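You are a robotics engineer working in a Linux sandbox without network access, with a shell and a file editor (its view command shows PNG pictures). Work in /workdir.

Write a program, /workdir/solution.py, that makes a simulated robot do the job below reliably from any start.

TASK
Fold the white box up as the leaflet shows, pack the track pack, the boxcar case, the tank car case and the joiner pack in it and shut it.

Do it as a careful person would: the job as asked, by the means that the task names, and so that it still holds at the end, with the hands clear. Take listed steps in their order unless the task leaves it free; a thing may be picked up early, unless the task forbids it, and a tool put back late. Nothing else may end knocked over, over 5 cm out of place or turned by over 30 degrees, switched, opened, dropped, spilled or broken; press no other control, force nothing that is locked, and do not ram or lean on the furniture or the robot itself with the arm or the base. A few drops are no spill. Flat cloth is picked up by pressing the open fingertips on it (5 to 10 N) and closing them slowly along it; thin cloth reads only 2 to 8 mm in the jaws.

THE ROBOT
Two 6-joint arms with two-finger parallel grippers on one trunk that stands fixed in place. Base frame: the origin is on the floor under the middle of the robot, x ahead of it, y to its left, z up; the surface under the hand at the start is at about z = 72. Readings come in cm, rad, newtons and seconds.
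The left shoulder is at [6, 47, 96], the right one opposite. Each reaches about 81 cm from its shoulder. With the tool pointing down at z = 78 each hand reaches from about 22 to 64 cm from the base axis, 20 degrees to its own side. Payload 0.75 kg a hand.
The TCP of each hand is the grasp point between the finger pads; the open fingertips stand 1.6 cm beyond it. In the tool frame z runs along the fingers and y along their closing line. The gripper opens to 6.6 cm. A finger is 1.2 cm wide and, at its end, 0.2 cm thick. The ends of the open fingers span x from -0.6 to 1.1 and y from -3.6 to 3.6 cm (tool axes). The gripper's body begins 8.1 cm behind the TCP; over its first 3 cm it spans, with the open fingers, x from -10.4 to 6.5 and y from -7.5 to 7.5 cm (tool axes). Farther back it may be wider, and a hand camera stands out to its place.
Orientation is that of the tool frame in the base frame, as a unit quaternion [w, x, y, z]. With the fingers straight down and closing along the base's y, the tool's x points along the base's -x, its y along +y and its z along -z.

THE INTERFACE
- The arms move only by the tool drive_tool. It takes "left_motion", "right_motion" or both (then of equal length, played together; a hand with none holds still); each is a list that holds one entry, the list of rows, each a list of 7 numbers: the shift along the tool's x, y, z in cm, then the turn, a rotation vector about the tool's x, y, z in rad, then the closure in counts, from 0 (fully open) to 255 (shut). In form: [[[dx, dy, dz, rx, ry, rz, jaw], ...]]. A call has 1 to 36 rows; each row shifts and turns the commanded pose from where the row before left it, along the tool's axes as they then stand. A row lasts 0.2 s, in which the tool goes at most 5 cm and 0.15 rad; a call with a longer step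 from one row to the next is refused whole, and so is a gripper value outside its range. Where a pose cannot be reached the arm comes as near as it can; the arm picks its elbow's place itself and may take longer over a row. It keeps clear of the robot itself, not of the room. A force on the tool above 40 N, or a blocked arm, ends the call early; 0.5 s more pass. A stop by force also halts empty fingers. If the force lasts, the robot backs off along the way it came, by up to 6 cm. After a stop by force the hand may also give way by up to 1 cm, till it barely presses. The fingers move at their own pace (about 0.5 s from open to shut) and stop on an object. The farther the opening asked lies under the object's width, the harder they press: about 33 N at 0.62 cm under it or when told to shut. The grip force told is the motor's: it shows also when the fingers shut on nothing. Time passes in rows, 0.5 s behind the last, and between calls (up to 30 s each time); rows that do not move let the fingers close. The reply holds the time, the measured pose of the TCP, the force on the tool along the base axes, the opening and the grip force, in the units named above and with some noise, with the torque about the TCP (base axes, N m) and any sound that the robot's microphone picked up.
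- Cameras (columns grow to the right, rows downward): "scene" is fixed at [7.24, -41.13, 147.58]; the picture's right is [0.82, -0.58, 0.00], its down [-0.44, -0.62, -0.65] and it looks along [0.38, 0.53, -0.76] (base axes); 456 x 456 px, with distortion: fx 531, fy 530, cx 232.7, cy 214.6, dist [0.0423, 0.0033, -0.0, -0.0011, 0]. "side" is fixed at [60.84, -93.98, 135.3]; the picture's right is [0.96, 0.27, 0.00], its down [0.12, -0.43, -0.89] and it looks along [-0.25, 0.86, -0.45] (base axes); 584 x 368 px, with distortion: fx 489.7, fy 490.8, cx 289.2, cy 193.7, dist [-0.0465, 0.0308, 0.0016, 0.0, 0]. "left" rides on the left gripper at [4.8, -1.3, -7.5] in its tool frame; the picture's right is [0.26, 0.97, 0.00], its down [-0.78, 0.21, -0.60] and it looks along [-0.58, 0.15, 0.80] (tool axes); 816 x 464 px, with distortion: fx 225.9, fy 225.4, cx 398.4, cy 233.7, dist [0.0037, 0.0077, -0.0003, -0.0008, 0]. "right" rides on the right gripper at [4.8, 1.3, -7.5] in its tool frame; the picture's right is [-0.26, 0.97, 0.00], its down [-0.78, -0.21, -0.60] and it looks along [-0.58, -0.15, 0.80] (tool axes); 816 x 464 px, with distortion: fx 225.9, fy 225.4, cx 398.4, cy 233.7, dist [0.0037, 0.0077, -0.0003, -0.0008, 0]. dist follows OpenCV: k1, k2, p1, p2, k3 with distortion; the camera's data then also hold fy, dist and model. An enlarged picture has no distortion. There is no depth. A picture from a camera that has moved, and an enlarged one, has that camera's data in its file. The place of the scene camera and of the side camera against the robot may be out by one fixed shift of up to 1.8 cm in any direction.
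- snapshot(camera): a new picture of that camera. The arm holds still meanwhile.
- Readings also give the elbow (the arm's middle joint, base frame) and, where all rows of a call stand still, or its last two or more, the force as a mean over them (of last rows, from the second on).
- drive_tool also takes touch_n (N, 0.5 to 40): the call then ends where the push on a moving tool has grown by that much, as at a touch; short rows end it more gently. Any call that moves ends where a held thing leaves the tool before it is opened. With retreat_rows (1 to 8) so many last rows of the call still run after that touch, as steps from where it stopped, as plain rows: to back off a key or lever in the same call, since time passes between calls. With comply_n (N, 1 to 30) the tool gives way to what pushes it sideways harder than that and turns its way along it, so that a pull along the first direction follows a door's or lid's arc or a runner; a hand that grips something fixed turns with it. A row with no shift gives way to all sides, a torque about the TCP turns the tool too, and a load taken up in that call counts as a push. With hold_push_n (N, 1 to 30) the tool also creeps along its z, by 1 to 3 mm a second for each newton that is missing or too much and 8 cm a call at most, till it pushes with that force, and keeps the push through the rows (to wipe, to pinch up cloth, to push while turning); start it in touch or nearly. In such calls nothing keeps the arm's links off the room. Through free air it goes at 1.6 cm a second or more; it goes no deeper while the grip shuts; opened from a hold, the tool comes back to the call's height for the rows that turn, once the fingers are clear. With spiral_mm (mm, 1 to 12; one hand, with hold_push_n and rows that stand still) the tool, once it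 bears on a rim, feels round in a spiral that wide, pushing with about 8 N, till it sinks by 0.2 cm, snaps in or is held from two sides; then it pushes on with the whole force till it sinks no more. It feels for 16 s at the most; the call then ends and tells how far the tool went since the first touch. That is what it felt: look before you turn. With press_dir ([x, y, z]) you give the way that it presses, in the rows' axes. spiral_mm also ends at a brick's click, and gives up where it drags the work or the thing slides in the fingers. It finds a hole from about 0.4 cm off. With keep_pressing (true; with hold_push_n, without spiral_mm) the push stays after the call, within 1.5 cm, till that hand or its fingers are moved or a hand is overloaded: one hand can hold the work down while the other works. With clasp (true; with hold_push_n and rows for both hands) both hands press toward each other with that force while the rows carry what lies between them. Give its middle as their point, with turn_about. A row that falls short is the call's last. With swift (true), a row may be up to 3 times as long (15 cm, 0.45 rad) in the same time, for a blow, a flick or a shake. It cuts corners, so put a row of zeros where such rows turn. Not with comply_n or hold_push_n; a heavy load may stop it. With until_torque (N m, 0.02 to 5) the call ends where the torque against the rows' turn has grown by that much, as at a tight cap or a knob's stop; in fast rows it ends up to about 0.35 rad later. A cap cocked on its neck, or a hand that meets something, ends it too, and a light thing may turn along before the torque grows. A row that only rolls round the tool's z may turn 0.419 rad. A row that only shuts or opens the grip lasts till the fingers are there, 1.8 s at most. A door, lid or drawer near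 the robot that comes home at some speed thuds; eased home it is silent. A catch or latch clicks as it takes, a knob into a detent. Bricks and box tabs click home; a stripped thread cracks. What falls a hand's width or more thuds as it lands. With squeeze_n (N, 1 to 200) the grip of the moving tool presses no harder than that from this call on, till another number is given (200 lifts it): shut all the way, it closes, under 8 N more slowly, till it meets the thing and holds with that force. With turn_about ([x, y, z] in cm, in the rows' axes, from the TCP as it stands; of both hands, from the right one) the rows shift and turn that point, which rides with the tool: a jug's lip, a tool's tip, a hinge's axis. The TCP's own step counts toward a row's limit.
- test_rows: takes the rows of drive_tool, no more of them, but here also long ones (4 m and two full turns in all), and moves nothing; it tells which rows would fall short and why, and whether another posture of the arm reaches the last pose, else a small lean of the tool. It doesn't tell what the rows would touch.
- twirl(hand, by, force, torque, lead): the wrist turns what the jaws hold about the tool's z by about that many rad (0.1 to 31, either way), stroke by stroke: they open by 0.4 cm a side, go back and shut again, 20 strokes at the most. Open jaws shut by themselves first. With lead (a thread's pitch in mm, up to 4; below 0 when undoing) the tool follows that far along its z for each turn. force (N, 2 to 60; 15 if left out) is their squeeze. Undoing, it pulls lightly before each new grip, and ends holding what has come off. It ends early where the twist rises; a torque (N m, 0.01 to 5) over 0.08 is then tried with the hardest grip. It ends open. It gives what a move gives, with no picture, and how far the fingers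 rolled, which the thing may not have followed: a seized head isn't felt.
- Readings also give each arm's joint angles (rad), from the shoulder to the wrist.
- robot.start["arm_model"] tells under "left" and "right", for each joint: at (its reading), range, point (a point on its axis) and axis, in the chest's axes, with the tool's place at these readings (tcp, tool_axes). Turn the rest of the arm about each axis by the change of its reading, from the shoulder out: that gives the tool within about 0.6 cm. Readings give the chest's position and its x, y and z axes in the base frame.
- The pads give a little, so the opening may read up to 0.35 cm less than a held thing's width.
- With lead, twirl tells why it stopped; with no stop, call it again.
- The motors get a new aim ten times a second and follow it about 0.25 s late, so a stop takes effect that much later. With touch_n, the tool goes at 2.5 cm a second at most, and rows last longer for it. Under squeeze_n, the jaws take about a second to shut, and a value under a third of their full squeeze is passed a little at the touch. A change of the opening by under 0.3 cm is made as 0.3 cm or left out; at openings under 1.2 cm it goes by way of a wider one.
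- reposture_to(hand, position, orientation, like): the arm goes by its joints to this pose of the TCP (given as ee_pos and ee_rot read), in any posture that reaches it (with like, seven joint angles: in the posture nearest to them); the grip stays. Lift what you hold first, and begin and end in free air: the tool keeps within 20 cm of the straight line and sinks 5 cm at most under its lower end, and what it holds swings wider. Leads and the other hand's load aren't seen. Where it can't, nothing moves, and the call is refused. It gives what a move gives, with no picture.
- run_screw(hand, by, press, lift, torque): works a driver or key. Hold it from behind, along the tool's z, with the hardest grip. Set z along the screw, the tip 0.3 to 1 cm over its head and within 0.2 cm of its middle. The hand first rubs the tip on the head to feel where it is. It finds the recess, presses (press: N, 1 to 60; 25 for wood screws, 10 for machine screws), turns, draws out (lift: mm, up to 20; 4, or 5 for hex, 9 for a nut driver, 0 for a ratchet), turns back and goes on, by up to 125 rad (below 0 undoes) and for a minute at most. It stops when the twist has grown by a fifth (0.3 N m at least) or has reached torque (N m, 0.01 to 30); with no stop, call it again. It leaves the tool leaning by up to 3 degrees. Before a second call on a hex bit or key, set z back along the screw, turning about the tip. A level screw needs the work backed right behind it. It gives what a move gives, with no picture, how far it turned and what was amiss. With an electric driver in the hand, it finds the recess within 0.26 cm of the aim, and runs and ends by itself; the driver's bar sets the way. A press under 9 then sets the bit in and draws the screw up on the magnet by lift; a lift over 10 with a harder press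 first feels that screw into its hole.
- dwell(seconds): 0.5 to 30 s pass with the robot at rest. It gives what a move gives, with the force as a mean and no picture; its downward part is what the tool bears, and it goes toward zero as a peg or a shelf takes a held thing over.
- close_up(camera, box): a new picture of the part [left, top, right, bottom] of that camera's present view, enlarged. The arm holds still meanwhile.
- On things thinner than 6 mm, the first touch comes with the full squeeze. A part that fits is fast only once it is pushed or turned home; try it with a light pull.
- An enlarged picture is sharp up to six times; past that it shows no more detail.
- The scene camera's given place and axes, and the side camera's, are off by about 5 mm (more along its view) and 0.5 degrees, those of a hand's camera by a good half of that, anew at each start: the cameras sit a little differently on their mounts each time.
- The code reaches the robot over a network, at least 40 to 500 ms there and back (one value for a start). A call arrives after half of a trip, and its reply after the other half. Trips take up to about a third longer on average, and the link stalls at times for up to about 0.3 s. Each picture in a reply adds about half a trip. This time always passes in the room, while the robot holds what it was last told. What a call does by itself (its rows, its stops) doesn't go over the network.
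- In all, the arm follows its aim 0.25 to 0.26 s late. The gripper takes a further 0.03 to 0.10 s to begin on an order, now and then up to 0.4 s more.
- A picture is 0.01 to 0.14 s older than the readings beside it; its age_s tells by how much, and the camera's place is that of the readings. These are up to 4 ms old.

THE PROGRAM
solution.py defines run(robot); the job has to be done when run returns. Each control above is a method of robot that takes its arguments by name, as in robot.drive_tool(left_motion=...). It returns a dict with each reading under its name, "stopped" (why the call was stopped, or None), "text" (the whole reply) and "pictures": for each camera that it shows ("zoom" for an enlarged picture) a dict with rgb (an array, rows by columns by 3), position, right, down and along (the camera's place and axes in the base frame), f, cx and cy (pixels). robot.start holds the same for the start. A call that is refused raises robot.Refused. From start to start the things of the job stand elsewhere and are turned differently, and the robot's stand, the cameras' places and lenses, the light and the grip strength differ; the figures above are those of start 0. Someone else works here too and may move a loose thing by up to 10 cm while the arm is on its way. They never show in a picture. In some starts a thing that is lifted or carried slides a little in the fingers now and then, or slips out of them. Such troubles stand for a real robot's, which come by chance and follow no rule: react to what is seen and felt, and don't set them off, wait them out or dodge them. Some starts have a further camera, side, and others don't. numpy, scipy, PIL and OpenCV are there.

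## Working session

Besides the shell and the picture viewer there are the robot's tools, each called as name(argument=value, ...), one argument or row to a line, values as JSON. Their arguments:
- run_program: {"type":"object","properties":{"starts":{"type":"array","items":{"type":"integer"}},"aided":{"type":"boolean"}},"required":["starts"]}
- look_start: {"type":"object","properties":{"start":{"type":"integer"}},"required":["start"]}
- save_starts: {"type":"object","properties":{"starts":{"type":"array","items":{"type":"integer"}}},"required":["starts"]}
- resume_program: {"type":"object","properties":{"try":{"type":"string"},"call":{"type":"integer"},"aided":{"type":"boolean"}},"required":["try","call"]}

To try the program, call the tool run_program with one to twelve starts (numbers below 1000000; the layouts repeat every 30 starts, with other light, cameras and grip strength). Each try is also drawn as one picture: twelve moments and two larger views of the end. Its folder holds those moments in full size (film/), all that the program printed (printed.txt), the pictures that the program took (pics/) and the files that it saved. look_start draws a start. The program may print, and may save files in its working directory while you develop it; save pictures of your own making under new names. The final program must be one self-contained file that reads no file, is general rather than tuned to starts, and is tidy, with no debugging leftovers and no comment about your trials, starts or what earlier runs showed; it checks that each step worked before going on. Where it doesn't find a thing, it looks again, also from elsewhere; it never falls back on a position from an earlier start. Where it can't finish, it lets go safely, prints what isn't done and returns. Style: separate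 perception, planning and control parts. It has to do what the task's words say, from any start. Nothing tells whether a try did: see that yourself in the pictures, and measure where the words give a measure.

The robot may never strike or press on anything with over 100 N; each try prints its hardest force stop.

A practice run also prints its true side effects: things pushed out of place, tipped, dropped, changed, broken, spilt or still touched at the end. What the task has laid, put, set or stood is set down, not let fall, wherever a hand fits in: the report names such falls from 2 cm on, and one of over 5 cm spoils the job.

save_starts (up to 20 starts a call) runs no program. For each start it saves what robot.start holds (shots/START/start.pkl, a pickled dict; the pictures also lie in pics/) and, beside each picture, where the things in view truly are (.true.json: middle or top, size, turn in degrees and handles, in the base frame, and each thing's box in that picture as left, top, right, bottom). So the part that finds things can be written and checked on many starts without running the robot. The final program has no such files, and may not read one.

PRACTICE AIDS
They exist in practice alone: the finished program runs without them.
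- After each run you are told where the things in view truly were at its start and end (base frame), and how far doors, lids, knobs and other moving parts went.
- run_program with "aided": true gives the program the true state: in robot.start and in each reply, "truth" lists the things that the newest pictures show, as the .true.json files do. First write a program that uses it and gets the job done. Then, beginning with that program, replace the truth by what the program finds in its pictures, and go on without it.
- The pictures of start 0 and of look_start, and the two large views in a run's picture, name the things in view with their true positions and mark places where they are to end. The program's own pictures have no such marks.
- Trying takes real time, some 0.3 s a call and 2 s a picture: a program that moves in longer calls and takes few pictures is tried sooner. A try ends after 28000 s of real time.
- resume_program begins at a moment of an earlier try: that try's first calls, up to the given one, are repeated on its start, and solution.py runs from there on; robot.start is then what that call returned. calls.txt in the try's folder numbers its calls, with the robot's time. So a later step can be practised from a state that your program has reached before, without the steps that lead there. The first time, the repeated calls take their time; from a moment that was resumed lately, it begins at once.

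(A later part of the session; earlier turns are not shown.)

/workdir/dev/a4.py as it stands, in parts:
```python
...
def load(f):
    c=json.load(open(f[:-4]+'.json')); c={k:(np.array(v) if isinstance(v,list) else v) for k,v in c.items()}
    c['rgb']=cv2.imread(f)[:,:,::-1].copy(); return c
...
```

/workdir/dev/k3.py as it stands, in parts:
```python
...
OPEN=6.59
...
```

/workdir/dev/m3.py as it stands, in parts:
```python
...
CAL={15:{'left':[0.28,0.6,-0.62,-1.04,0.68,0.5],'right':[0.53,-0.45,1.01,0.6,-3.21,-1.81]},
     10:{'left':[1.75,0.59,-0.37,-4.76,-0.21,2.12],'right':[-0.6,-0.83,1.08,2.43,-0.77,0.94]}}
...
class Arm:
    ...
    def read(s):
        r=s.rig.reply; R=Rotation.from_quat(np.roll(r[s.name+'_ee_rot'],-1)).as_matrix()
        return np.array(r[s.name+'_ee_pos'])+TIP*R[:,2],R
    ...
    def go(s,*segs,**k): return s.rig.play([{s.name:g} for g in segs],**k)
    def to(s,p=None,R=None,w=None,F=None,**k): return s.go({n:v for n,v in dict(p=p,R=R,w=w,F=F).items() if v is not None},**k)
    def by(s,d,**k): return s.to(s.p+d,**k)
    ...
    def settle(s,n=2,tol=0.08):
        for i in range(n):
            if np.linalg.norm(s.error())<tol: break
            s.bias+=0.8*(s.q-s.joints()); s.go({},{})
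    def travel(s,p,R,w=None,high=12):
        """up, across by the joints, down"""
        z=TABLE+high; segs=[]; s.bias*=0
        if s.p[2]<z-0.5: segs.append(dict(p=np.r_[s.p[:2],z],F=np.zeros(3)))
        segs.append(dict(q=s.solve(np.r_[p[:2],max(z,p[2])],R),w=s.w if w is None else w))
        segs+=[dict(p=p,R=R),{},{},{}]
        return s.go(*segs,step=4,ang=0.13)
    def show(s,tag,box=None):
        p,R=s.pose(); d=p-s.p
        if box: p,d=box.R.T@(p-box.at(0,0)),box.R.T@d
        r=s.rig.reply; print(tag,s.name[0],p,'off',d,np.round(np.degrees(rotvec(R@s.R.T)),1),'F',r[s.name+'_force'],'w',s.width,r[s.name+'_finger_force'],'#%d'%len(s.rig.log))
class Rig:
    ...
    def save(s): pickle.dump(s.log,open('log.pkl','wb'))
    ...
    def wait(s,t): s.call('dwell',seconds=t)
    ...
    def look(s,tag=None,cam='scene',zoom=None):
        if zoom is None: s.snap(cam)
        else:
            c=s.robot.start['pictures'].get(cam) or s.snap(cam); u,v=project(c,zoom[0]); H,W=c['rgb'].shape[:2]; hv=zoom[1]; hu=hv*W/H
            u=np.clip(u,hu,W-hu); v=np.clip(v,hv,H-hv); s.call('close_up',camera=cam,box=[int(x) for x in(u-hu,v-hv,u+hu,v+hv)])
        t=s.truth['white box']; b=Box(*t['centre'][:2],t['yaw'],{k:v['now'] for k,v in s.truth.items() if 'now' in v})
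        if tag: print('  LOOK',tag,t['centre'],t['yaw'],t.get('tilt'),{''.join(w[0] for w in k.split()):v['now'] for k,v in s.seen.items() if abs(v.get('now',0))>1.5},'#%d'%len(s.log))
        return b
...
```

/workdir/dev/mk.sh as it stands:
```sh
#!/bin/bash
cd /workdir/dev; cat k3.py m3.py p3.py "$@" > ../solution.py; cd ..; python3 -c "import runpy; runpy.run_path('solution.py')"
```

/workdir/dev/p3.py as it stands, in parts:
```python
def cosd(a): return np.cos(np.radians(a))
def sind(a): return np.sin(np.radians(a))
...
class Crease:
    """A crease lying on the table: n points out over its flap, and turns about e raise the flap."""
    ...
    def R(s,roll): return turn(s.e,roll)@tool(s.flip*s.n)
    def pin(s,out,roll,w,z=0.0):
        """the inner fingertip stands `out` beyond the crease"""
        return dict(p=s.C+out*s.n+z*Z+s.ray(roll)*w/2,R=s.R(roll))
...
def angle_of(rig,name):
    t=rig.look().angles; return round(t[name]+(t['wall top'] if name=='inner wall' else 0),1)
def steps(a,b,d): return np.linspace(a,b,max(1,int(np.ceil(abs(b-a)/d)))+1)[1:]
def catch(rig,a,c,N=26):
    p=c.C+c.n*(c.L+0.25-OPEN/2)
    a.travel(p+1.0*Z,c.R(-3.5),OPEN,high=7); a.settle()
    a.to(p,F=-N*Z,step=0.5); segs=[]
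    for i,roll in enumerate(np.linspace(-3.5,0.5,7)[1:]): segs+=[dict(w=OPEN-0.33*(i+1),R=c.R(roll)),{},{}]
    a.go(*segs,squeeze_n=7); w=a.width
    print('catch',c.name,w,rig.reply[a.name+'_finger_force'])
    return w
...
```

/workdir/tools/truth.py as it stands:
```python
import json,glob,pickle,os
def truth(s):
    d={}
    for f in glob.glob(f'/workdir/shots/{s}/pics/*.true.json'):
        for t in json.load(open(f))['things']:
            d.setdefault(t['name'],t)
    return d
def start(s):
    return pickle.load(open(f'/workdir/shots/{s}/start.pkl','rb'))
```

run_program(
  starts=[15],
  aided=true,
)

```text
start 15: the program ran to its end; ended at 86 s after 57 calls; force stops 0; side effects: none; picture: runs/036_start15/film.png
truly, at the start (base frame, cm): white box middle [36.1, 13.2, 72.1], turned 12.0 degrees; track pack middle [42.5, -18.4, 73.5], turned -91.0 degrees; white box inside top [36.1, 13.4, 72.2], turned 12.0 degrees; boxcar case middle [28.5, -17.6, 73.6], turned -90.0 degrees; tank car case middle [35.5, -18.0, 73.6], turned -97.0 degrees; joiner pack middle [49.4, -18.8, 73.6], turned -99.0 degrees; packing board middle [39.0, -18.2, 72.3], turned -93.0 degrees; white box front wall middle [38.4, 2.4, 72.1], turned to -0.0 degrees (shut 90.0, open 0.0); white box left side middle [24.6, 10.9, 72.1], turned to -0.0 degrees (shut 90.0, open 0.0); white box wall top middle [38.9, -0.4, 72.1], turned to -0.0 degrees (shut 90.0, open 0.0); white box left front ear middle [26.9, 0.0, 72.1], turned to -0.0 degrees (shut 90.0, open 0.0); white box back wall middle [33.8, 24.1, 72.1], turned to -0.0 degrees (shut 90.0, open 0.0); white box right side middle [47.6, 15.6, 72.1], turned to -0.0 degrees (shut 90.0, open 0.0);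 white box inner wall middle [39.5, -3.1, 72.1], turned to 0.0 degrees (shut 90.0, open 0.0); white box left back ear middle [22.4, 21.6, 72.1], turned to 0.0 degrees (shut 90.0, open 0.0); white box right front ear middle [49.8, 4.7, 72.1], turned to -0.0 degrees (shut 90.0, open 0.0)
truly, at the end (base frame, cm): white box middle [36.2, 12.0, 72.1], turned 9.0 degrees; track pack middle [42.5, -18.4, 73.5], turned -91.0 degrees; white box inside top [36.2, 12.2, 72.2], turned 9.0 degrees; boxcar case middle [28.5, -17.6, 73.6], turned -90.0 degrees; tank car case middle [35.5, -18.0, 73.6], turned -97.0 degrees; joiner pack middle [49.4, -18.8, 73.6], turned -99.0 degrees; white box right side middle [47.8, 13.9, 72.3], turned to 3.8 degrees (shut 90.0, open 0.0); white box right back ear middle [46.0, 24.7, 72.4], turned to 0.8 degrees (shut 90.0, open 0.0); white box back wall middle [34.5, 23.0, 72.1], turned to -0.6 degrees (shut 90.0, open 0.0); white box right front ear middle [49.5, 2.9, 72.3], turned to 0.5 degrees (shut 90.0, open 0.0); white box front wall middle [37.9, 1.1, 72.1], turned to -0.1 degrees (shut 90.0, open 0.0); white box right lid wing middle [43.4, 35.6, 72.1], turned to 0.1 degrees (shut 90.0, open 0.0); white box lid middle [32.8, 33.5, 72.1], turned to 0.5 degrees (shut 90.0, open 0.0); white box wall top middle [38.4, -1.7, 72.1], turned to -0.0 degrees (shut 90.0, open 0.0); white box left side middle [24.6, 10.2, 72.1], turned to -0.4 degrees (shut 90.0, open 0.0); white box left back ear middle [22.9, 21.1, 72.1], turned to -0.3 degrees (shut 90.0, open 0.0)
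truly, parts that move: white box front wall turns from 90 (shut) to 0 (open) degrees: -0 at the start, -0.1 to 0.5 on the way, -0.1 at the end; white box left side turns from 90 (shut) to 0 (open) degrees: -0 at the start, -0.4 to 0.1 on the way, -0.4 at the end; white box wall top turns from 90 (shut) to 0 (open) degrees: -0 at the start, -0.1 to -0 on the way, -0 at the end; white box left front ear turns from 90 (shut) to 0 (open) degrees: -0 at the start, -0 to -0 on the way, -0 at the end; white box back wall turns from 90 (shut) to 0 (open) degrees: -0 at the start, -0.6 to 0.2 on the way, -0.6 at the end; white box right side turns from 90 (shut) to 0 (open) degrees: -0 at the start, -0 to 17.2 on the way, 3.8 at the end; white box inner wall turns from 90 (shut) to 0 (open) degrees: 0 at the start, -0.1 to 0 on the way, -0 at the end; white box left back ear turns from 90 (shut) to 0 (open) degrees: 0 at the start, -0.3 to 0.1 on the way, -0.3 at the end
  LOOK start [36.1, 13.2, 72.1] 12.0 0 {} #1
catch right side 5.72 8.8
  rock 14 w 5.72 5.68 5.71 angle 17.2 #9
  rest 2.7
  rock 22 w 5.65 4.45 4.52 angle 2.9 #21
  rest 1.4
  rock 35 w 4.6 3.62 3.76 angle 1.6 #27
  rest 1.4
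  rock 45 w 5.09 4.06 4.25 angle 0.1 #33
  rest 0.1
  rock 45 w 4.6 3.55 3.74 angle 0.1 #39
  rest 0.1
  stand w 0.0 1.2
pinched l [43.71 17.73 75.57] off [ 0.16 -0.12  0.29] [-0.1 -0.3 -0.5] F [0.1, -0.8, -1.9] w 0.0 25.1 #48
tilted l [41.1  17.68 73.67] off [-0.06  0.34 -0.47] [0.3 1.3 0.2] F [1.8, -0.9, 2.5] w 0.0 25.0 #49
1.2
pressed to 166 l [40.32 17.9  72.4 ] off [ 0.12  0.76 -0.06] [0.4 0.8 1.1] F [-8.6, 9.6, 25.7] w 0.78 0.2 #51
1.6
settled l [40.38 17.83 72.42] off [ 0.18  0.69 -0.04] [ 0.2 -0.   1.1] F [-7.7, 11.5, 26.3] w 0.77 0.1 #53
1.7
  rest 3.8
  LOOK end [36.2, 12.0, 72.1] 9.0 0 {'rs': 3.8} #57
```

```bash
cd /workdir && cat > dev/e23.py <<'E'
def run(robot):
    rig=Rig(robot,CAL[15]); a=rig.left
    try:
        for S in(7,11,15,20,25):
            box=rig.look(); rest=box.angles['right side']; c=Crease(box,'right side',5.25,-3)
            if rest<5:
                w=catch(rig,a,c); out=c.L+0.25-OPEN/2-w/2; t0=0.5
            else:
                out=-0.3; span=c.L*cosd(rest)+0.3; w=span+0.6; t0=min(2,rest-4)
                a.travel(**c.pin(out,t0,w,1.0),w=w,high=7); a.settle(); a.go(dict(**c.pin(out,t0,w),F=-26*Z),step=0.5)
                a.go(dict(**c.pin(out,t0,span),w=span),dict(w=span-0.7),{},{},squeeze_n=7); w=a.width
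            a.w=w-0.8; print('S',S,'rest',rest,'w',w)
            for t in(6,12,16,20,24,28,33,38,44):
                a.go(*[c.pin(out,x,w) for x in steps(t0,t,2.5)],squeeze_n=min(S,7+t/2)); t0=t; r=rig.reply
                print('   roll',t,'w',a.width,r['left_finger_force'],'Fz',r['left_force'][2],'T %.2f'%(-c.e@r['left_torque']),'angle',angle_of(rig,c.name))
                if a.width<w-0.6: break
            a.go(*[c.pin(out,x,w) for x in steps(t0,2,6)],dict(F=0*Z)); a.by(0.5*Z,w=w+0.6); a.by(4*Z)
        rig.look('end')
    except Trouble as e: print(e)
    finally: rig.save()
E
dev/mk.sh e23.py && python3 tools/mock.py 15 | tail -3
```

```text
   roll 6 w 3.81 0.0 Fz -0.2 T -0.01 angle 0.0
  LOOK end [36.1, 13.2, 72.1] 12.0 0 {} #56
mock time 71.3
```

run_program(
  starts=[15],
  aided=true,
)

```text
start 15: the program ran to its end; ended at 123 s after 108 calls; force stops 0; side effects: none; picture: runs/037_start15/film.png
truly, at the start (base frame, cm): white box middle [36.1, 13.2, 72.1], turned 12.0 degrees; track pack middle [42.5, -18.4, 73.5], turned -91.0 degrees; white box inside top [36.1, 13.4, 72.2], turned 12.0 degrees; boxcar case middle [28.5, -17.6, 73.6], turned -90.0 degrees; tank car case middle [35.5, -18.0, 73.6], turned -97.0 degrees; joiner pack middle [49.4, -18.8, 73.6], turned -99.0 degrees; packing board middle [39.0, -18.2, 72.3], turned -93.0 degrees; white box front wall middle [38.4, 2.4, 72.1], turned to -0.0 degrees (shut 90.0, open 0.0); white box left side middle [24.6, 10.9, 72.1], turned to -0.0 degrees (shut 90.0, open 0.0); white box wall top middle [38.9, -0.4, 72.1], turned to -0.0 degrees (shut 90.0, open 0.0); white box left front ear middle [26.9, 0.0, 72.1], turned to -0.0 degrees (shut 90.0, open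 0.0); white box back wall middle [33.8, 24.1, 72.1], turned to -0.0 degrees (shut 90.0, open 0.0); white box right side middle [47.6, 15.6, 72.1], turned to -0.0 degrees (shut 90.0, open 0.0); white box inner wall middle [39.5, -3.1, 72.1], turned to 0.0 degrees (shut 90.0, open 0.0); white box left back ear middle [22.4, 21.6, 72.1], turned to 0.0 degrees (shut 90.0, open 0.0); white box right front ear middle [49.8, 4.7, 72.1], turned to -0.0 degrees (shut 90.0, open 0.0)
truly, at the end (base frame, cm): white box middle [37.1, 12.3, 72.1], turned 11.0 degrees; track pack middle [42.5, -18.4, 73.5], turned -91.0 degrees; white box inside top [37.1, 12.4, 72.2], turned 11.0 degrees; boxcar case middle [28.5, -17.6, 73.6], turned -90.0 degrees; tank car case middle [35.5, -18.0, 73.6], turned -97.0 degrees; joiner pack middle [49.4, -18.8, 73.6], turned -99.0 degrees; white box right side middle [48.4, 14.6, 73.0], turned to 20.3 degrees (shut 90.0, open 0.0); white box right back ear middle [46.2, 25.4, 73.0], turned to 0.1 degrees (shut 90.0, open 0.0); white box right front ear middle [50.6, 3.7, 73.0], turned to -0.0 degrees (shut 90.0, open 0.0); white box back wall middle [34.9, 23.2, 72.1], turned to -0.0 degrees (shut 90.0, open 0.0); white box front wall middle [39.3, 1.5, 72.1], turned to 0.1 degrees (shut 90.0, open 0.0); white box right lid wing middle [43.3, 36.2, 72.1], turned to 0.1 degrees (shut 90.0, open 0.0); white box wall top middle [39.8, -1.3, 72.1], turned to -0.0 degrees (shut 90.0, open 0.0); white box lid middle [32.8, 33.7, 72.1], turned to 0.0 degrees (shut 90.0, open 0.0); white box inner wall middle [40.4, -4.0, 72.1], turned to -0.0 degrees (shut 90.0, open 0.0); white box left side middle [25.6, 10.0, 72.1], turned to 0.0 degrees (shut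 90.0, open 0.0)
truly, parts that move: white box front wall turns from 90 (shut) to 0 (open) degrees: -0 at the start, -0 to 0.2 on the way, 0.1 at the end; white box left side turns from 90 (shut) to 0 (open) degrees: -0 at the start, -0 to -0 on the way, 0 at the end; white box wall top turns from 90 (shut) to 0 (open) degrees: -0 at the start, -0 to -0 on the way, -0 at the end; white box left front ear turns from 90 (shut) to 0 (open) degrees: -0 at the start, -0 to -0 on the way, -0 at the end; white box back wall turns from 90 (shut) to 0 (open) degrees: -0 at the start, -0 to 0.3 on the way, -0 at the end; white box right side turns from 90 (shut) to 0 (open) degrees: -0 at the start, -0 to 58.7 on the way, 20.3 at the end; white box inner wall turns from 90 (shut) to 0 (open) degrees: 0 at the start, 0 to 0 on the way, -0 at the end; white box left back ear turns from 90 (shut) to 0 (open) degrees: 0 at the start, 0 to 0 on the way, 0 at the end
catch right side 5.71 8.9
S 7 rest -0.0 w 5.71
   roll 6 w 5.7 8.1 Fz 18.8 T 0.65 angle 8.3
   roll 12 w 5.68 7.2 Fz 17.5 T 0.60 angle 14.8
   roll 16 w 5.65 6.1 Fz 20.1 T 0.65 angle 19.2
   roll 20 w 5.62 6.3 Fz 20.2 T 0.63 angle 23.5
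   roll 24 w 5.6 4.9 Fz 18.4 T 0.53 angle 27.6
   roll 28 w 4.84 0.1 Fz 17.3 T 0.26 angle 7.5
S 11 rest 6.2 w 5.84
   roll 6 w 5.83 7.4 Fz 19.5 T 0.84 angle 11.2
   roll 12 w 5.78 9.5 Fz 21.2 T 0.70 angle 18.1
   roll 16 w 5.75 9.0 Fz 22.0 T 0.87 angle 22.8
   roll 20 w 5.71 9.1 Fz 20.9 T 0.63 angle 27.7
   roll 24 w 5.42 7.9 Fz 18.2 T 0.41 angle 31.2
   roll 28 w 5.24 6.2 Fz 18.0 T 0.45 angle 34.3
   roll 33 w 5.18 4.4 Fz 17.5 T 0.32 angle 39.3
S 15 rest 11.5 w 5.54
   roll 6 w 5.53 8.1 Fz 17.8 T 0.63 angle 15.9
   roll 12 w 5.5 11.4 Fz 17.7 T 0.57 angle 22.4
   roll 16 w 4.92 5.2 Fz 18.5 T 0.48 angle 25.4
STOP stopped in row 6 (left hand): the held thing left the tool; the commanded pose is now the measured one #57
S 20 rest 12.4 w 5.68
   roll 6 w 5.68 7.9 Fz 19.0 T 0.62 angle 17.0
   roll 12 w 5.62 11.2 Fz 18.4 T 0.64 angle 23.8
   roll 16 w 5.12 8.4 Fz 18.9 T 0.54 angle 26.9
   roll 20 w 5.1 8.1 Fz 16.5 T 0.44 angle 30.9
   roll 24 w 5.08 6.6 Fz 17.1 T 0.44 angle 35.5
   roll 28 w 5.03 6.2 Fz 18.3 T 0.44 angle 39.3
S 25 rest 13.7 w 5.58
   roll 6 w 5.54 8.9 Fz 19.7 T 0.74 angle 18.3
   roll 12 w 5.42 11.6 Fz 22.1 T 0.75 angle 25.8
   roll 16 w 5.17 7.7 Fz 21.1 T 0.69 angle 30.0
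   roll 20 w 5.15 6.8 Fz 21.0 T 0.51 angle 34.5
   roll 24 w 5.12 5.9 Fz 19.6 T 0.55 angle 38.9
   roll 28 w 5.1 5.6 Fz 20.5 T 0.46 angle 43.0
   roll 33 w 5.03 3.0 Fz 20.7 T 0.48 angle 48.4
   roll 38 w 5.0 2.6 Fz 26.4 T 0.50 angle 53.5
   roll 44 w 4.86 5.1 Fz 29.7 T 0.33 angle 58.7
STOP stopped in row 17 (left hand): the held thing left the tool; the commanded pose is now the measured one #105
  LOOK end [37.1, 12.3, 72.1] 11.0 0 {'rs': 20.3} #108
```

```bash
cd /workdir
python3 - <<'E'
s=open('dev/p3.py').read()
s=s[:s.index('def catch(')]
s+='''PRESS=26
def springback(top): return max(0.0,0.58*(top-12))
def catch(rig,a,c):
    p=c.C+c.n*(c.L+0.25-OPEN/2)
    a.travel(p+1.0*Z,c.R(-3.5),OPEN,high=7); a.settle()
    a.to(p,F=-PRESS*Z,step=0.5); segs=[]
    for i,roll in enumerate(np.linspace(-3.5,0.5,7)[1:]): segs+=[dict(w=OPEN-0.33*(i+1),R=c.R(roll)),{},{}]
    a.go(*segs,squeeze_n=8); w=a.width
    print('catch',c.name,w,rig.reply[a.name+'_finger_force'])
    return w
def first(rig,a,c,top=20):
    w=catch(rig,a,c); out=c.L+0.25-OPEN/2-w/2; a.w=min(a.w,w-0.8)
    a.go(*[c.pin(out,t,w) for t in steps(0.5,top,2.5)]); w2=a.width; t=angle_of(rig,c.name)
    a.go(*[c.pin(out,t,w) for t in steps(top,7,5)],dict(c.pin(out,6,w+0.5),w=w+0.5),dict(c.pin(out,1,OPEN),w=OPEN),dict(c.pin(out,1,OPEN,0.5),F=0*Z))
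    c.C=c.C+c.n*(out+w-c.L)
    rest=angle_of(rig,c.name); print('  first w',w,w2,'top',t,'rest',rest,'crease err',c.n@(c.C-Crease(rig.look(),c.name,c.L).C))
    return springback(top+3)
def rock(rig,a,c,rest,tilt=46,final=None,hold=0):
    L=c.L; D=min(OPEN-0.35-L*cosd(rest),L-0.45); r0=min(2.0,rest-5)
    a.go(dict(c.pin(-D,r0,OPEN,0.6),w=OPEN),{},{}); a.settle(1,0.15); a.go(dict(c.pin(-D,r0,OPEN),F=-PRESS*Z),step=0.5)
    h=L*sind(rest-r0)-D*sind(r0)
    lead=lambda t: np.degrees(np.arcsin(min(1,(h+D*sind(t))/L,sind(rest+(90-rest)*t/tilt))))
    span=lambda t: D*cosd(t)+L*cosd(lead(t))
    bite=lambda t: np.interp(lead(t),[45,65],[0.9,0.1])
    a.go(dict(c.pin(-D,r0,span(r0)),w=span(r0)),dict(w=span(r0)-bite(r0)),{},{},squeeze_n=9); w1=a.width
    a.go(*[dict(c.pin(-D,t,span(t)),w=span(t)-bite(t)) for t in steps(r0,tilt,3.5)]); w2=a.width; top=tilt+lead(tilt); t1=angle_of(rig,c.name)
    if final:
        gap=lambda x: D*cosd(tilt)-D*sind(tilt)*np.tan(np.radians(x-90-tilt))
        ws=steps(span(tilt),max(0.3,gap(final)),0.35); top=final
        a.go(*[dict(c.pin(-D,tilt,w),w=w) for w in ws],{},{},squeeze_n=200); a.show('  folded'); t1=(t1,angle_of(rig,c.name))
        if hold: rig.wait(hold)
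        a.go(*[dict(c.pin(-D,tilt,w),w=w) for w in ws[::-2]])
    new=springback(top); back=[t for t in steps(tilt,r0,5) if t+lead(t)>new+4]
    a.go(*[dict(c.pin(-D,t,span(t)),w=span(t)-bite(t)) for t in back],dict(c.pin(-D,back[-1],span(back[-1])+0.7),w=span(back[-1])+0.7),dict(c.pin(-D,1,OPEN),w=OPEN),dict(c.pin(-D,1,OPEN,0.6),F=0*Z))
    print('  rock D %.2f'%D,'w %.2f/%.2f %.2f/%.2f'%(w1,span(r0),w2,span(tilt)),'top %.0f'%top,t1,'rest %.1f'%new,angle_of(rig,c.name),'crease err %.2f'%(c.n@(c.C-Crease(rig.look(),c.name,c.L).C)),'#%d'%len(rig.log))
    return new
'''
open('dev/p3.py','w').write(s)
E
cat > dev/e24.py <<'E'
def run(robot):
    rig=Rig(robot,CAL[15]); a=rig.left
    try:
        c=Crease(rig.look('start'),'right side',5.25,-3)
        rest=first(rig,a,c)
        rest=rock(rig,a,c,rest); rest=rock(rig,a,c,rest); rest=rock(rig,a,c,rest); rest=rock(rig,a,c,rest,final=165)
        a.by(7*Z); rig.look('end')
    except Trouble as e: print(e)
    finally: rig.save()
E
dev/mk.sh e24.py && python3 tools/mock.py 15 | tail -12
```

```text
  LOOK start [36.1, 13.2, 72.1] 12.0 0 {} #1
catch right side 4.61 0.0
  first w 4.61 3.81 top 0.0 rest 0.0 crease err -0.7400000000000021
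  rock D 1.02 w 5.35/6.25 4.93/5.83 top 59 0.0 rest 27.2 0.0 crease err -0.74 #20
  rock D 1.57 w 5.42/6.32 4.27/5.17 top 85 0.0 rest 42.4 0.0 crease err -0.74 #29
  rock D 2.36 w 5.46/6.36 3.09/3.19 top 119 0.0 rest 62.0 0.0 crease err -0.74 #37
  folded l [38.22 19.57 68.58] off [-2.13  2.41 -3.82] [2.7 4.9 2.2] F [-0.4, -0.2, -0.2] w 1.12 0.0 #43
  rock D 3.77 w 6.10/6.40 2.52/2.62 top 165 (0.0, 0.0) rest 88.7 0.0 crease err -0.74 #48
  LOOK end [36.1, 13.2, 72.1] 12.0 0 {} #50
mock time 62.20000000000002
```

run_program(
  starts=[15],
  aided=true,
)

```text
start 15: the program ran to its end; ended at 75 s after 50 calls; force stops 0; side effects: none; picture: runs/038_start15/film.png
truly, at the start (base frame, cm): white box middle [36.1, 13.2, 72.1], turned 12.0 degrees; track pack middle [42.5, -18.4, 73.5], turned -91.0 degrees; white box inside top [36.1, 13.4, 72.2], turned 12.0 degrees; boxcar case middle [28.5, -17.6, 73.6], turned -90.0 degrees; tank car case middle [35.5, -18.0, 73.6], turned -97.0 degrees; joiner pack middle [49.4, -18.8, 73.6], turned -99.0 degrees; packing board middle [39.0, -18.2, 72.3], turned -93.0 degrees; white box front wall middle [38.4, 2.4, 72.1], turned to -0.0 degrees (shut 90.0, open 0.0); white box left side middle [24.6, 10.9, 72.1], turned to -0.0 degrees (shut 90.0, open 0.0); white box wall top middle [38.9, -0.4, 72.1], turned to -0.0 degrees (shut 90.0, open 0.0); white box left front ear middle [26.9, 0.0, 72.1], turned to -0.0 degrees (shut 90.0, open 0.0); white box back wall middle [33.8, 24.1, 72.1], turned to -0.0 degrees (shut 90.0, open 0.0); white box right side middle [47.6, 15.6, 72.1], turned to -0.0 degrees (shut 90.0, open 0.0); white box inner wall middle [39.5, -3.1, 72.1], turned to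 0.0 degrees (shut 90.0, open 0.0); white box left back ear middle [22.4, 21.6, 72.1], turned to 0.0 degrees (shut 90.0, open 0.0); white box right front ear middle [49.8, 4.7, 72.1], turned to -0.0 degrees (shut 90.0, open 0.0)
truly, at the end (base frame, cm): white box middle [36.3, 13.3, 72.1], turned 12.0 degrees; track pack middle [42.5, -18.4, 73.5], turned -91.0 degrees; white box inside top [36.3, 13.5, 72.2], turned 12.0 degrees; boxcar case middle [28.5, -17.6, 73.6], turned -90.0 degrees; tank car case middle [35.5, -18.0, 73.6], turned -97.0 degrees; joiner pack middle [49.4, -18.8, 73.6], turned -99.0 degrees; white box right side middle [47.8, 15.8, 72.2], turned to 2.3 degrees (shut 90.0, open 0.0); white box right back ear middle [45.4, 26.5, 72.2], turned to 0.1 degrees (shut 90.0, open 0.0); white box back wall middle [34.0, 24.2, 72.1], turned to 0.0 degrees (shut 90.0, open 0.0); white box right front ear middle [50.0, 4.8, 72.2], turned to 0.3 degrees (shut 90.0, open 0.0); white box front wall middle [38.6, 2.5, 72.1], turned to 0.4 degrees (shut 90.0, open 0.0); white box wall top middle [39.2, -0.3, 72.1], turned to -0.0 degrees (shut 90.0, open 0.0); white box right lid wing middle [42.3, 37.2, 72.1], turned to 0.0 degrees (shut 90.0, open 0.0); white box left side middle [24.8, 10.9, 72.1], turned to 0.3 degrees (shut 90.0, open 0.0); white box lid middle [31.8, 34.6, 72.1], turned to -0.0 degrees (shut 90.0, open 0.0); white box inner wall middle [39.8, -3.0, 72.2], turned to -0.0 degrees (shut 90.0, open 0.0)
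truly, parts that move: white box front wall turns from 90 (shut) to 0 (open) degrees: -0 at the start, -0 to 0.4 on the way, 0.4 at the end; white box left side turns from 90 (shut) to 0 (open) degrees: -0 at the start, -0 to 0.3 on the way, 0.3 at the end; white box wall top turns from 90 (shut) to 0 (open) degrees: -0 at the start, -0 to -0 on the way, -0 at the end; white box left front ear turns from 90 (shut) to 0 (open) degrees: -0 at the start, -0 to -0 on the way, -0 at the end; white box back wall turns from 90 (shut) to 0 (open) degrees: -0 at the start, -0 to 0.2 on the way, 0 at the end; white box right side turns from 90 (shut) to 0 (open) degrees: -0 at the start, -0 to 4 on the way, 2.3 at the end; white box inner wall turns from 90 (shut) to 0 (open) degrees: 0 at the start, 0 to 0 on the way, -0 at the end; white box left back ear turns from 90 (shut) to 0 (open) degrees: 0 at the start, 0 to 0.1 on the way, 0.1 at the end
  LOOK start [36.1, 13.2, 72.1] 12.0 0 {} #1
catch right side 5.69 8.9
  first w 5.69 4.46 top 2.7 rest 2.8 crease err -0.19999999999999957
  rock D 1.02 w 6.43/6.25 4.62/5.83 top 59 4.0 rest 27.2 4.0 crease err -0.10 #20
  rock D 1.57 w 5.57/6.32 4.25/5.17 top 85 2.7 rest 42.4 2.3 crease err -0.10 #29
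  rock D 2.36 w 5.56/6.36 2.86/3.19 top 119 2.7 rest 62.0 2.3 crease err -0.22 #37
  folded l [40.67 17.37 72.51] off [-0.2   0.09  0.11] [-0.8  0.3  1.2] F [-0.4, 1.3, 29.7] w 1.1 0.1 #43
  rock D 3.77 w 6.02/6.40 2.62/2.62 top 165 (2.6, 2.7) rest 88.7 2.3 crease err -0.42 #48
  LOOK end [36.3, 13.3, 72.1] 12.0 0 {'rs': 2.3} #50
```

```bash
cd /workdir && python3 - <<'E'
s=open('dev/p3.py').read()
s=s.replace("a.go(*segs,squeeze_n=8); w=a.width","a.go(*segs,squeeze_n=6); w=a.width")
s=s.replace("a.go(*[c.pin(out,t,w) for t in steps(0.5,top,2.5)]); w2","a.go(*[c.pin(out,t,w) for t in [*steps(0.5,6,1.1),*steps(6,top,2.4)]]); w2")
open('dev/p3.py','w').write(s)
E
cat > dev/e24.py <<'E'
def raise_flap(rig,a,name,L,along,goal,final,flip=1):
    for i in range(9):
        box=rig.look(); rest=box.angles[name]+(box.angles['wall top'] if name=='inner wall' else 0); c=Crease(box,name,L,along,flip)
        if rest>goal: break
        if rest<4.5: first(rig,a,c)
        else: rock(rig,a,c,rest,final=final if rest>55 else None)
def run(robot):
    rig=Rig(robot,CAL[15]); a=rig.left
    try:
        raise_flap(rig,a,'right side',5.25,-3,84,165)
        a.by(7*Z); rig.look('end')
    except Trouble as e: print(e)
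    finally: rig.save()
E
dev/mk.sh e24.py && python3 tools/mock.py 15 | tail -3
```

```text
  first w 4.61 3.81 top 0.0 rest 0.0 crease err -0.7400000000000021
  LOOK end [36.1, 13.2, 72.1] 12.0 0 {} #101
mock time 131.99999999999994
```

run_program(
  starts=[15,45,75],
  aided=true,
)

```text
start 15: the program ran to its end; ended at 97 s after 67 calls; force stops 0; side effects: none; picture: runs/039_start15/film.png
truly, at the start (base frame, cm): white box middle [36.1, 13.2, 72.1], turned 12.0 degrees; track pack middle [42.5, -18.4, 73.5], turned -91.0 degrees; white box inside top [36.1, 13.4, 72.2], turned 12.0 degrees; boxcar case middle [28.5, -17.6, 73.6], turned -90.0 degrees; tank car case middle [35.5, -18.0, 73.6], turned -97.0 degrees; joiner pack middle [49.4, -18.8, 73.6], turned -99.0 degrees; packing board middle [39.0, -18.2, 72.3], turned -93.0 degrees; white box front wall middle [38.4, 2.4, 72.1], turned to -0.0 degrees (shut 90.0, open 0.0); white box left side middle [24.6, 10.9, 72.1], turned to -0.0 degrees (shut 90.0, open 0.0); white box wall top middle [38.9, -0.4, 72.1], turned to -0.0 degrees (shut 90.0, open 0.0); white box left front ear middle [26.9, 0.0, 72.1], turned to -0.0 degrees (shut 90.0, open 0.0); white box back wall middle [33.8, 24.1, 72.1], turned to -0.0 degrees (shut 90.0, open 0.0); white box right side middle [47.6, 15.6, 72.1], turned to -0.0 degrees (shut 90.0, open 0.0); white box inner wall middle [39.5, -3.1, 72.1], turned to 0.0 degrees (shut 90.0, open 0.0); white box left back ear middle [22.4, 21.6, 72.1], turned to 0.0 degrees (shut 90.0, open 0.0); white box right front ear middle [49.8, 4.7, 72.1], turned to -0.0 degrees (shut 90.0, open 0.0)
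truly, at the end (base frame, cm): white box middle [35.2, 12.4, 72.1], turned 10.0 degrees; track pack middle [42.5, -18.4, 73.5], turned -91.0 degrees; white box inside top [35.1, 12.5, 72.2], turned 10.0 degrees; boxcar case middle [28.5, -17.6, 73.6], turned -90.0 degrees; tank car case middle [35.5, -18.0, 73.6], turned -97.0 degrees; joiner pack middle [49.4, -18.8, 73.6], turned -99.0 degrees; white box right side middle [44.2, 14.0, 74.7], turned to 87.6 degrees (shut 90.0, open 0.0); white box right back ear middle [44.0, 24.6, 74.6], turned to -37.6 degrees (shut 90.0, open 0.0); white box back wall middle [33.2, 23.3, 72.1], turned to 0.0 degrees (shut 90.0, open 0.0); white box right front ear middle [47.8, 3.9, 74.6], turned to -35.5 degrees (shut 90.0, open 0.0); white box front wall middle [37.1, 1.5, 72.1], turned to 0.1 degrees (shut 90.0, open 0.0); white box right lid wing middle [41.9, 36.1, 72.1], turned to 1.1 degrees (shut 90.0, open 0.0); white box wall top middle [37.6, -1.3, 72.1], turned to -0.0 degrees (shut 90.0, open 0.0); white box lid middle [31.3, 33.8, 72.1], turned to -0.0 degrees (shut 90.0, open 0.0); white box left side middle [23.6, 10.3, 72.1], turned to 0.2 degrees (shut 90.0, open 0.0); white box left back ear middle [21.7, 21.1, 72.2], turned to 1.0 degrees (shut 90.0, open 0.0)
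truly, parts that move: white box front wall turns from 90 (shut) to 0 (open) degrees: -0 at the start, -0 to 0.5 on the way, 0.1 at the end; white box left side turns from 90 (shut) to 0 (open) degrees: -0 at the start, -0 to 0.3 on the way, 0.2 at the end; white box wall top turns from 90 (shut) to 0 (open) degrees: -0 at the start, -0 to -0 on the way, -0 at the end; white box left front ear turns from 90 (shut) to 0 (open) degrees: -0 at the start, -0 to -0 on the way, -0 at the end; white box back wall turns from 90 (shut) to 0 (open) degrees: -0 at the start, -0 to 1 on the way, 0 at the end; white box right side turns from 90 (shut) to 0 (open) degrees: -0 at the start, -0 to 163 on the way, 87.6 at the end; white box inner wall turns from 90 (shut) to 0 (open) degrees: 0 at the start, -0.1 to 0 on the way, -0.1 at the end; white box left back ear turns from 90 (shut) to 0 (open) degrees: 0 at the start, 0 to 1 on the way, 1 at the end
catch right side 5.54 6.9
  first w 5.54 4.56 top 2.6 rest 2.8 crease err -0.17718523992661164
catch right side 5.74 5.9
  first w 5.74 5.51 top 25.8 rest 8.9 crease err -0.07718523992662907
  rock D 1.05 w 6.36/6.26 5.57/5.80 top 61 60.1 rest 28.4 27.2 crease err 0.22 #32
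  rock D 1.57 w 6.42/6.32 4.06/5.17 top 85 99.5 rest 42.4 50.2 crease err -0.00 #41
  rock D 2.88 w 5.65/6.38 1.86/2.00 top 136 143.2 rest 71.9 71.6 crease err 0.08 #51
STOP stopped in row 8 (left hand): the held thing left the tool; the commanded pose is now the measured one #59
  folded l [40.03 17.4  72.63] off [0. 0. 0.] [0. 0. 0.] F [-1.2, 0.3, 1.8] w 1.28 6.2 #59
  rock D 4.58 w 6.50/6.41 2.82/3.18 top 165 (137.7, 162.9) rest 88.7 87.6 crease err 0.56 #64
  LOOK end [35.2, 12.4, 72.1] 10.0 0 {'rs': 87.6, 'rbe': -37.6, 'rfe': -35.5} #67

start 45: the program ran to its end; ended at 115 s after 77 calls; force stops 0; side effects: none; picture: runs/039_start45/film.png
truly, at the start (base frame, cm): white box middle [36.1, 13.2, 72.1], turned 12.0 degrees; track pack middle [42.5, -18.4, 73.5], turned -91.0 degrees; white box inside top [36.1, 13.4, 72.2], turned 12.0 degrees; boxcar case middle [28.5, -17.6, 73.6], turned -90.0 degrees; tank car case middle [35.5, -18.0, 73.6], turned -97.0 degrees; joiner pack middle [49.4, -18.8, 73.6], turned -99.0 degrees; packing board middle [39.0, -18.2, 72.3], turned -93.0 degrees; white box front wall middle [38.4, 2.4, 72.1], turned to -0.0 degrees (shut 90.0, open 0.0); white box inner wall middle [39.5, -3.1, 72.1], turned to 0.0 degrees (shut 90.0, open 0.0); white box left side middle [24.6, 10.9, 72.1], turned to -0.0 degrees (shut 90.0, open 0.0); white box wall top middle [38.9, -0.4, 72.1], turned to -0.0 degrees (shut 90.0, open 0.0); white box left front ear middle [26.9, 0.0, 72.1], turned to -0.0 degrees (shut 90.0, open 0.0); white box right side middle [47.6, 15.6, 72.1], turned to -0.0 degrees (shut 90.0, open 0.0); white box back wall middle [33.8, 24.1, 72.1], turned to -0.0 degrees (shut 90.0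, open 0.0); white box right front ear middle [49.8, 4.7, 72.1], turned to -0.0 degrees (shut 90.0, open 0.0); white box left back ear middle [22.4, 21.6, 72.1], turned to 0.0 degrees (shut 90.0, open 0.0)
truly, at the end (base frame, cm): white box middle [35.3, 12.5, 72.1], turned 10.0 degrees; track pack middle [42.5, -18.4, 73.5], turned -91.0 degrees; white box inside top [35.3, 12.6, 72.2], turned 10.0 degrees; boxcar case middle [28.5, -17.6, 73.6], turned -90.0 degrees; tank car case middle [35.5, -18.0, 73.6], turned -97.0 degrees; joiner pack middle [49.4, -18.8, 73.6], turned -99.0 degrees; white box right side middle [44.4, 14.1, 74.7], turned to 87.8 degrees (shut 90.0, open 0.0); white box right back ear middle [44.3, 24.6, 74.6], turned to -39.0 degrees (shut 90.0, open 0.0); white box back wall middle [33.4, 23.4, 72.1], turned to 0.0 degrees (shut 90.0, open 0.0); white box right front ear middle [47.9, 4.0, 74.6], turned to -36.3 degrees (shut 90.0, open 0.0); white box front wall middle [37.3, 1.6, 72.1], turned to 0.1 degrees (shut 90.0, open 0.0); white box right lid wing middle [42.1, 36.2, 72.1], turned to 1.1 degrees (shut 90.0, open 0.0); white box wall top middle [37.8, -1.2, 72.1], turned to -0.0 degrees (shut 90.0, open 0.0); white box lid middle [31.5, 33.9, 72.1], turned to -0.0 degrees (shut 90.0, open 0.0); white box left side middle [23.8, 10.4, 72.1], turned to 0.2 degrees (shut 90.0, open 0.0); white box left back ear middle [21.9, 21.3, 72.1], turned to 0.5 degrees (shut 90.0, open 0.0)
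truly, parts that move: white box front wall turns from 90 (shut) to 0 (open) degrees: -0 at the start, -0 to 0.6 on the way, 0.1 at the end; white box inner wall turns from 90 (shut) to 0 (open) degrees: 0 at the start, -0.1 to 0 on the way, -0.1 at the end; white box left side turns from 90 (shut) to 0 (open) degrees: -0 at the start, -0 to 0.3 on the way, 0.2 at the end; white box wall top turns from 90 (shut) to 0 (open) degrees: -0 at the start, -0.1 to -0 on the way, -0 at the end; white box left front ear turns from 90 (shut) to 0 (open) degrees: -0 at the start, -0 to -0 on the way, -0 at the end; white box right side turns from 90 (shut) to 0 (open) degrees: -0 at the start, -0.1 to 163.6 on the way, 87.8 at the end; white box back wall turns from 90 (shut) to 0 (open) degrees: -0 at the start, -0 to 0.4 on the way, 0 at the end; white box right front ear turns from 90 (shut) to 0 (open) degrees: -0 at the start, -76.2 to 0.3 on the way, -36.3 at the end
catch right side 5.76 5.1
  first w 5.76 4.54 top 0.2 rest 0.3 crease err -0.16500000000000176
catch right side 5.89 6.2
  first w 5.89 4.62 top 2.7 rest 2.9 crease err -0.0021852399266148806
catch right side 5.59 6.3
  first w 5.59 5.49 top 25.8 rest 8.4 crease err -0.1313940708448534
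  rock D 1.05 w 6.27/6.26 5.43/5.81 top 60 57.7 rest 28.0 26.2 crease err 0.39 #42
  rock D 1.53 w 6.35/6.32 4.14/5.23 top 84 97.3 rest 41.5 49.3 crease err -0.00 #52
  rock D 2.82 w 5.76/6.38 1.88/1.96 top 136 142.7 rest 71.9 72.1 crease err -0.20 #62
STOP stopped in row 8 (left hand): the held thing left the tool; the commanded pose is now the measured one #69
  folded l [40.06 17.22 72.61] off [0. 0. 0.] [0. 0. 0.] F [-1.3, 0.0, 1.0] w 1.23 6.2 #69
  rock D 4.63 w 6.54/6.41 2.83/3.21 top 165 (137.8, 163.6) rest 88.7 87.8 crease err 0.52 #74
  LOOK end [35.3, 12.5, 72.1] 10.0 0 {'rs': 87.8, 'rbe': -39.0, 'rfe': -36.3} #77

start 75: the program ran to its end; ended at 164 s after 89 calls; force stops 0; side effects: none; picture: runs/039_start75/film.png
truly, at the start (base frame, cm): white box middle [36.1, 13.2, 72.1], turned 12.0 degrees; track pack middle [42.5, -18.4, 73.5], turned -91.0 degrees; white box inside top [36.1, 13.4, 72.2], turned 12.0 degrees; boxcar case middle [28.5, -17.6, 73.6], turned -90.0 degrees; tank car case middle [35.5, -18.0, 73.6], turned -97.0 degrees; joiner pack middle [49.5, -18.8, 73.6], turned -99.0 degrees; packing board middle [39.0, -18.2, 72.3], turned -93.0 degrees; white box front wall middle [38.4, 2.4, 72.1], turned to -0.0 degrees (shut 90.0, open 0.0); white box wall top middle [38.9, -0.4, 72.1], turned to -0.0 degrees (shut 90.0, open 0.0); white box left side middle [24.6, 10.9, 72.1], turned to -0.0 degrees (shut 90.0, open 0.0); white box left front ear middle [26.9, 0.0, 72.1], turned to -0.0 degrees (shut 90.0, open 0.0); white box inner wall middle [39.5, -3.1, 72.1], turned to 0.0 degrees (shut 90.0, open 0.0); white box right side middle [47.6, 15.6, 72.1], turned to -0.0 degrees (shut 90.0, open 0.0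); white box right front ear middle [49.8, 4.7, 72.1], turned to -0.0 degrees (shut 90.0, open 0.0); white box back wall middle [33.8, 24.1, 72.1], turned to -0.0 degrees (shut 90.0, open 0.0); white box left back ear middle [22.4, 21.6, 72.1], turned to 0.0 degrees (shut 90.0, open 0.0)
truly, at the end (base frame, cm): white box middle [35.4, 12.8, 72.1], turned 11.0 degrees; track pack middle [42.5, -18.4, 73.5], turned -91.0 degrees; white box inside top [35.4, 12.9, 72.2], turned 11.0 degrees; boxcar case middle [28.5, -17.6, 73.6], turned -90.0 degrees; tank car case middle [35.5, -18.0, 73.6], turned -97.0 degrees; joiner pack middle [49.5, -18.8, 73.6], turned -99.0 degrees; white box right side middle [44.2, 14.5, 74.7], turned to 93.7 degrees (shut 90.0, open 0.0); white box right back ear middle [44.1, 24.9, 74.8], turned to -42.7 degrees (shut 90.0, open 0.0); white box back wall middle [33.3, 23.6, 72.1], turned to 0.0 degrees (shut 90.0, open 0.0); white box right front ear middle [48.1, 4.6, 74.8], turned to -41.2 degrees (shut 90.0, open 0.0); white box front wall middle [37.5, 1.9, 72.1], turned to 0.1 degrees (shut 90.0, open 0.0); white box wall top middle [38.1, -0.9, 72.1], turned to -0.1 degrees (shut 90.0, open 0.0); white box right lid wing middle [41.8, 36.6, 72.1], turned to 0.8 degrees (shut 90.0, open 0.0); white box left side middle [23.9, 10.5, 72.1], turned to 0.2 degrees (shut 90.0, open 0.0); white box lid middle [31.3, 34.1, 72.1], turned to -0.0 degrees (shut 90.0, open 0.0); white box left back ear middle [21.9, 21.3, 72.2], turned to 0.9 degrees (shut 90.0, open 0.0)
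truly, parts that move: white box front wall turns from 90 (shut) to 0 (open) degrees: -0 at the start, -0 to 0.5 on the way, 0.1 at the end; white box wall top turns from 90 (shut) to 0 (open) degrees: -0 at the start, -0.1 to -0 on the way, -0.1 at the end; white box left side turns from 90 (shut) to 0 (open) degrees: -0 at the start, -0 to 0.2 on the way, 0.2 at the end; white box left front ear turns from 90 (shut) to 0 (open) degrees: -0 at the start, -0 to -0 on the way, -0 at the end; white box inner wall turns from 90 (shut) to 0 (open) degrees: 0 at the start, -0.1 to 0 on the way, -0.1 at the end; white box right side turns from 90 (shut) to 0 (open) degrees: -0 at the start, -0 to 166.4 on the way, 93.7 at the end; white box right front ear turns from 90 (shut) to 0 (open) degrees: -0 at the start, -81.9 to 0.2 on the way, -41.2 at the end; white box back wall turns from 90 (shut) to 0 (open) degrees: -0 at the start, -0 to 0.8 on the way, 0 at the end
catch right side 5.85 3.5
  first w 5.85 4.51 top 0.1 rest 0.3 crease err -0.022185239926612692
catch right side 5.68 6.7
  first w 5.68 4.47 top 0.1 rest 0.4 crease err -0.10718523992662918
catch right side 5.67 5.1
  first w 5.67 4.56 top 1.1 rest 1.3 crease err -0.189208830918226
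catch right side 5.68 6.7
  first w 5.68 5.6 top 24.0 rest 8.2 crease err -0.2050000000000038
  rock D 1.04 w 6.40/6.26 5.50/5.82 top 60 58.9 rest 27.9 28.8 crease err 0.61 #54
  rock D 1.64 w 5.59/6.32 3.88/5.06 top 88 101.5 rest 43.9 52.1 crease err 0.00 #64
  rock D 3.02 w 5.75/6.38 1.94/2.09 top 136 141.7 rest 71.9 74.7 crease err 0.10 #73
STOP stopped in row 8 (left hand): the held thing left the tool; the commanded pose is now the measured one #81
  folded l [38.77 16.81 72.62] off [0. 0. 0.] [0. 0. 0.] F [-0.3, 0.3, -0.2] w 1.27 24.1 #81
  rock D 4.80 w 6.29/6.36 3.09/3.33 top 165 (143.1, 166.4) rest 88.7 93.7 crease err -0.14 #86
  LOOK end [35.4, 12.8, 72.1] 11.0 0 {'rs': 93.7, 'rbe': -42.7, 'rfe': -41.2} #89
```

```bash
cd /workdir && ls -ld --time-style=full-iso runs/039*/solution.py runs/039*/printed.txt
cat > tools/ang.py <<'E'
import sys,pickle
L=pickle.load(open(f'/workdir/runs/{sys.argv[1]}/log.pkl','rb')); lo=int(sys.argv[2]) if len(sys.argv)>2 else 0; hi=int(sys.argv[3]) if len(sys.argv)>3 else 10**6; last=None
for i,l in enumerate(L,1):
    T=l['reply'].get('truth')
    if T and lo<=i<=hi:
        d={''.join(w[0] for w in t['name'].split()[2:]):t['now'] for t in T if abs(t.get('now',0))>1.5}
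        if d!=last: print(i,l['name'],d)
        last=d
E
python3 tools/ang.py 039_start15 40
```

```text
-rw-r--r-- 1 agent agent   822 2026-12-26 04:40:53.729144754 +0000 runs/039_start15/printed.txt
-rw-r--r-- 1 agent agent 16014 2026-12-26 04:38:22.785096572 +0000 runs/039_start15/solution.py
-rw-r--r-- 1 agent agent   919 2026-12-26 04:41:14.693143812 +0000 runs/039_start45/printed.txt
-rw-r--r-- 1 agent agent 16014 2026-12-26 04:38:20.134405448 +0000 runs/039_start45/solution.py
-rw-r--r-- 1 agent agent  1012 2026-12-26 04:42:00.205141768 +0000 runs/039_start75/printed.txt
-rw-r--r-- 1 agent agent 16014 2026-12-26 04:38:24.740827707 +0000 runs/039_start75/solution.py
40 snapshot {'rs': 50.2}
46 drive_tool {'rs': 58.8}
47 drive_tool {'rs': 142.8, 'rbe': -7.5, 'rfe': -7.6}
48 snapshot {'rs': 143.2, 'rbe': -8.3, 'rfe': -8.3}
49 drive_tool {'rs': 71.6}
57 drive_tool {'rs': 137.7, 'rbe': -2.1, 'rfe': -2.1}
59 drive_tool {'rs': 163.0, 'rbe': -78.3, 'rfe': -74.6}
60 snapshot {'rs': 162.9, 'rbe': -78.3, 'rfe': -74.7}
61 drive_tool {'rs': 141.8, 'rbe': -37.8, 'rfe': -35.6}
62 drive_tool {'rs': 87.6, 'rbe': -37.6, 'rfe': -35.5}
```

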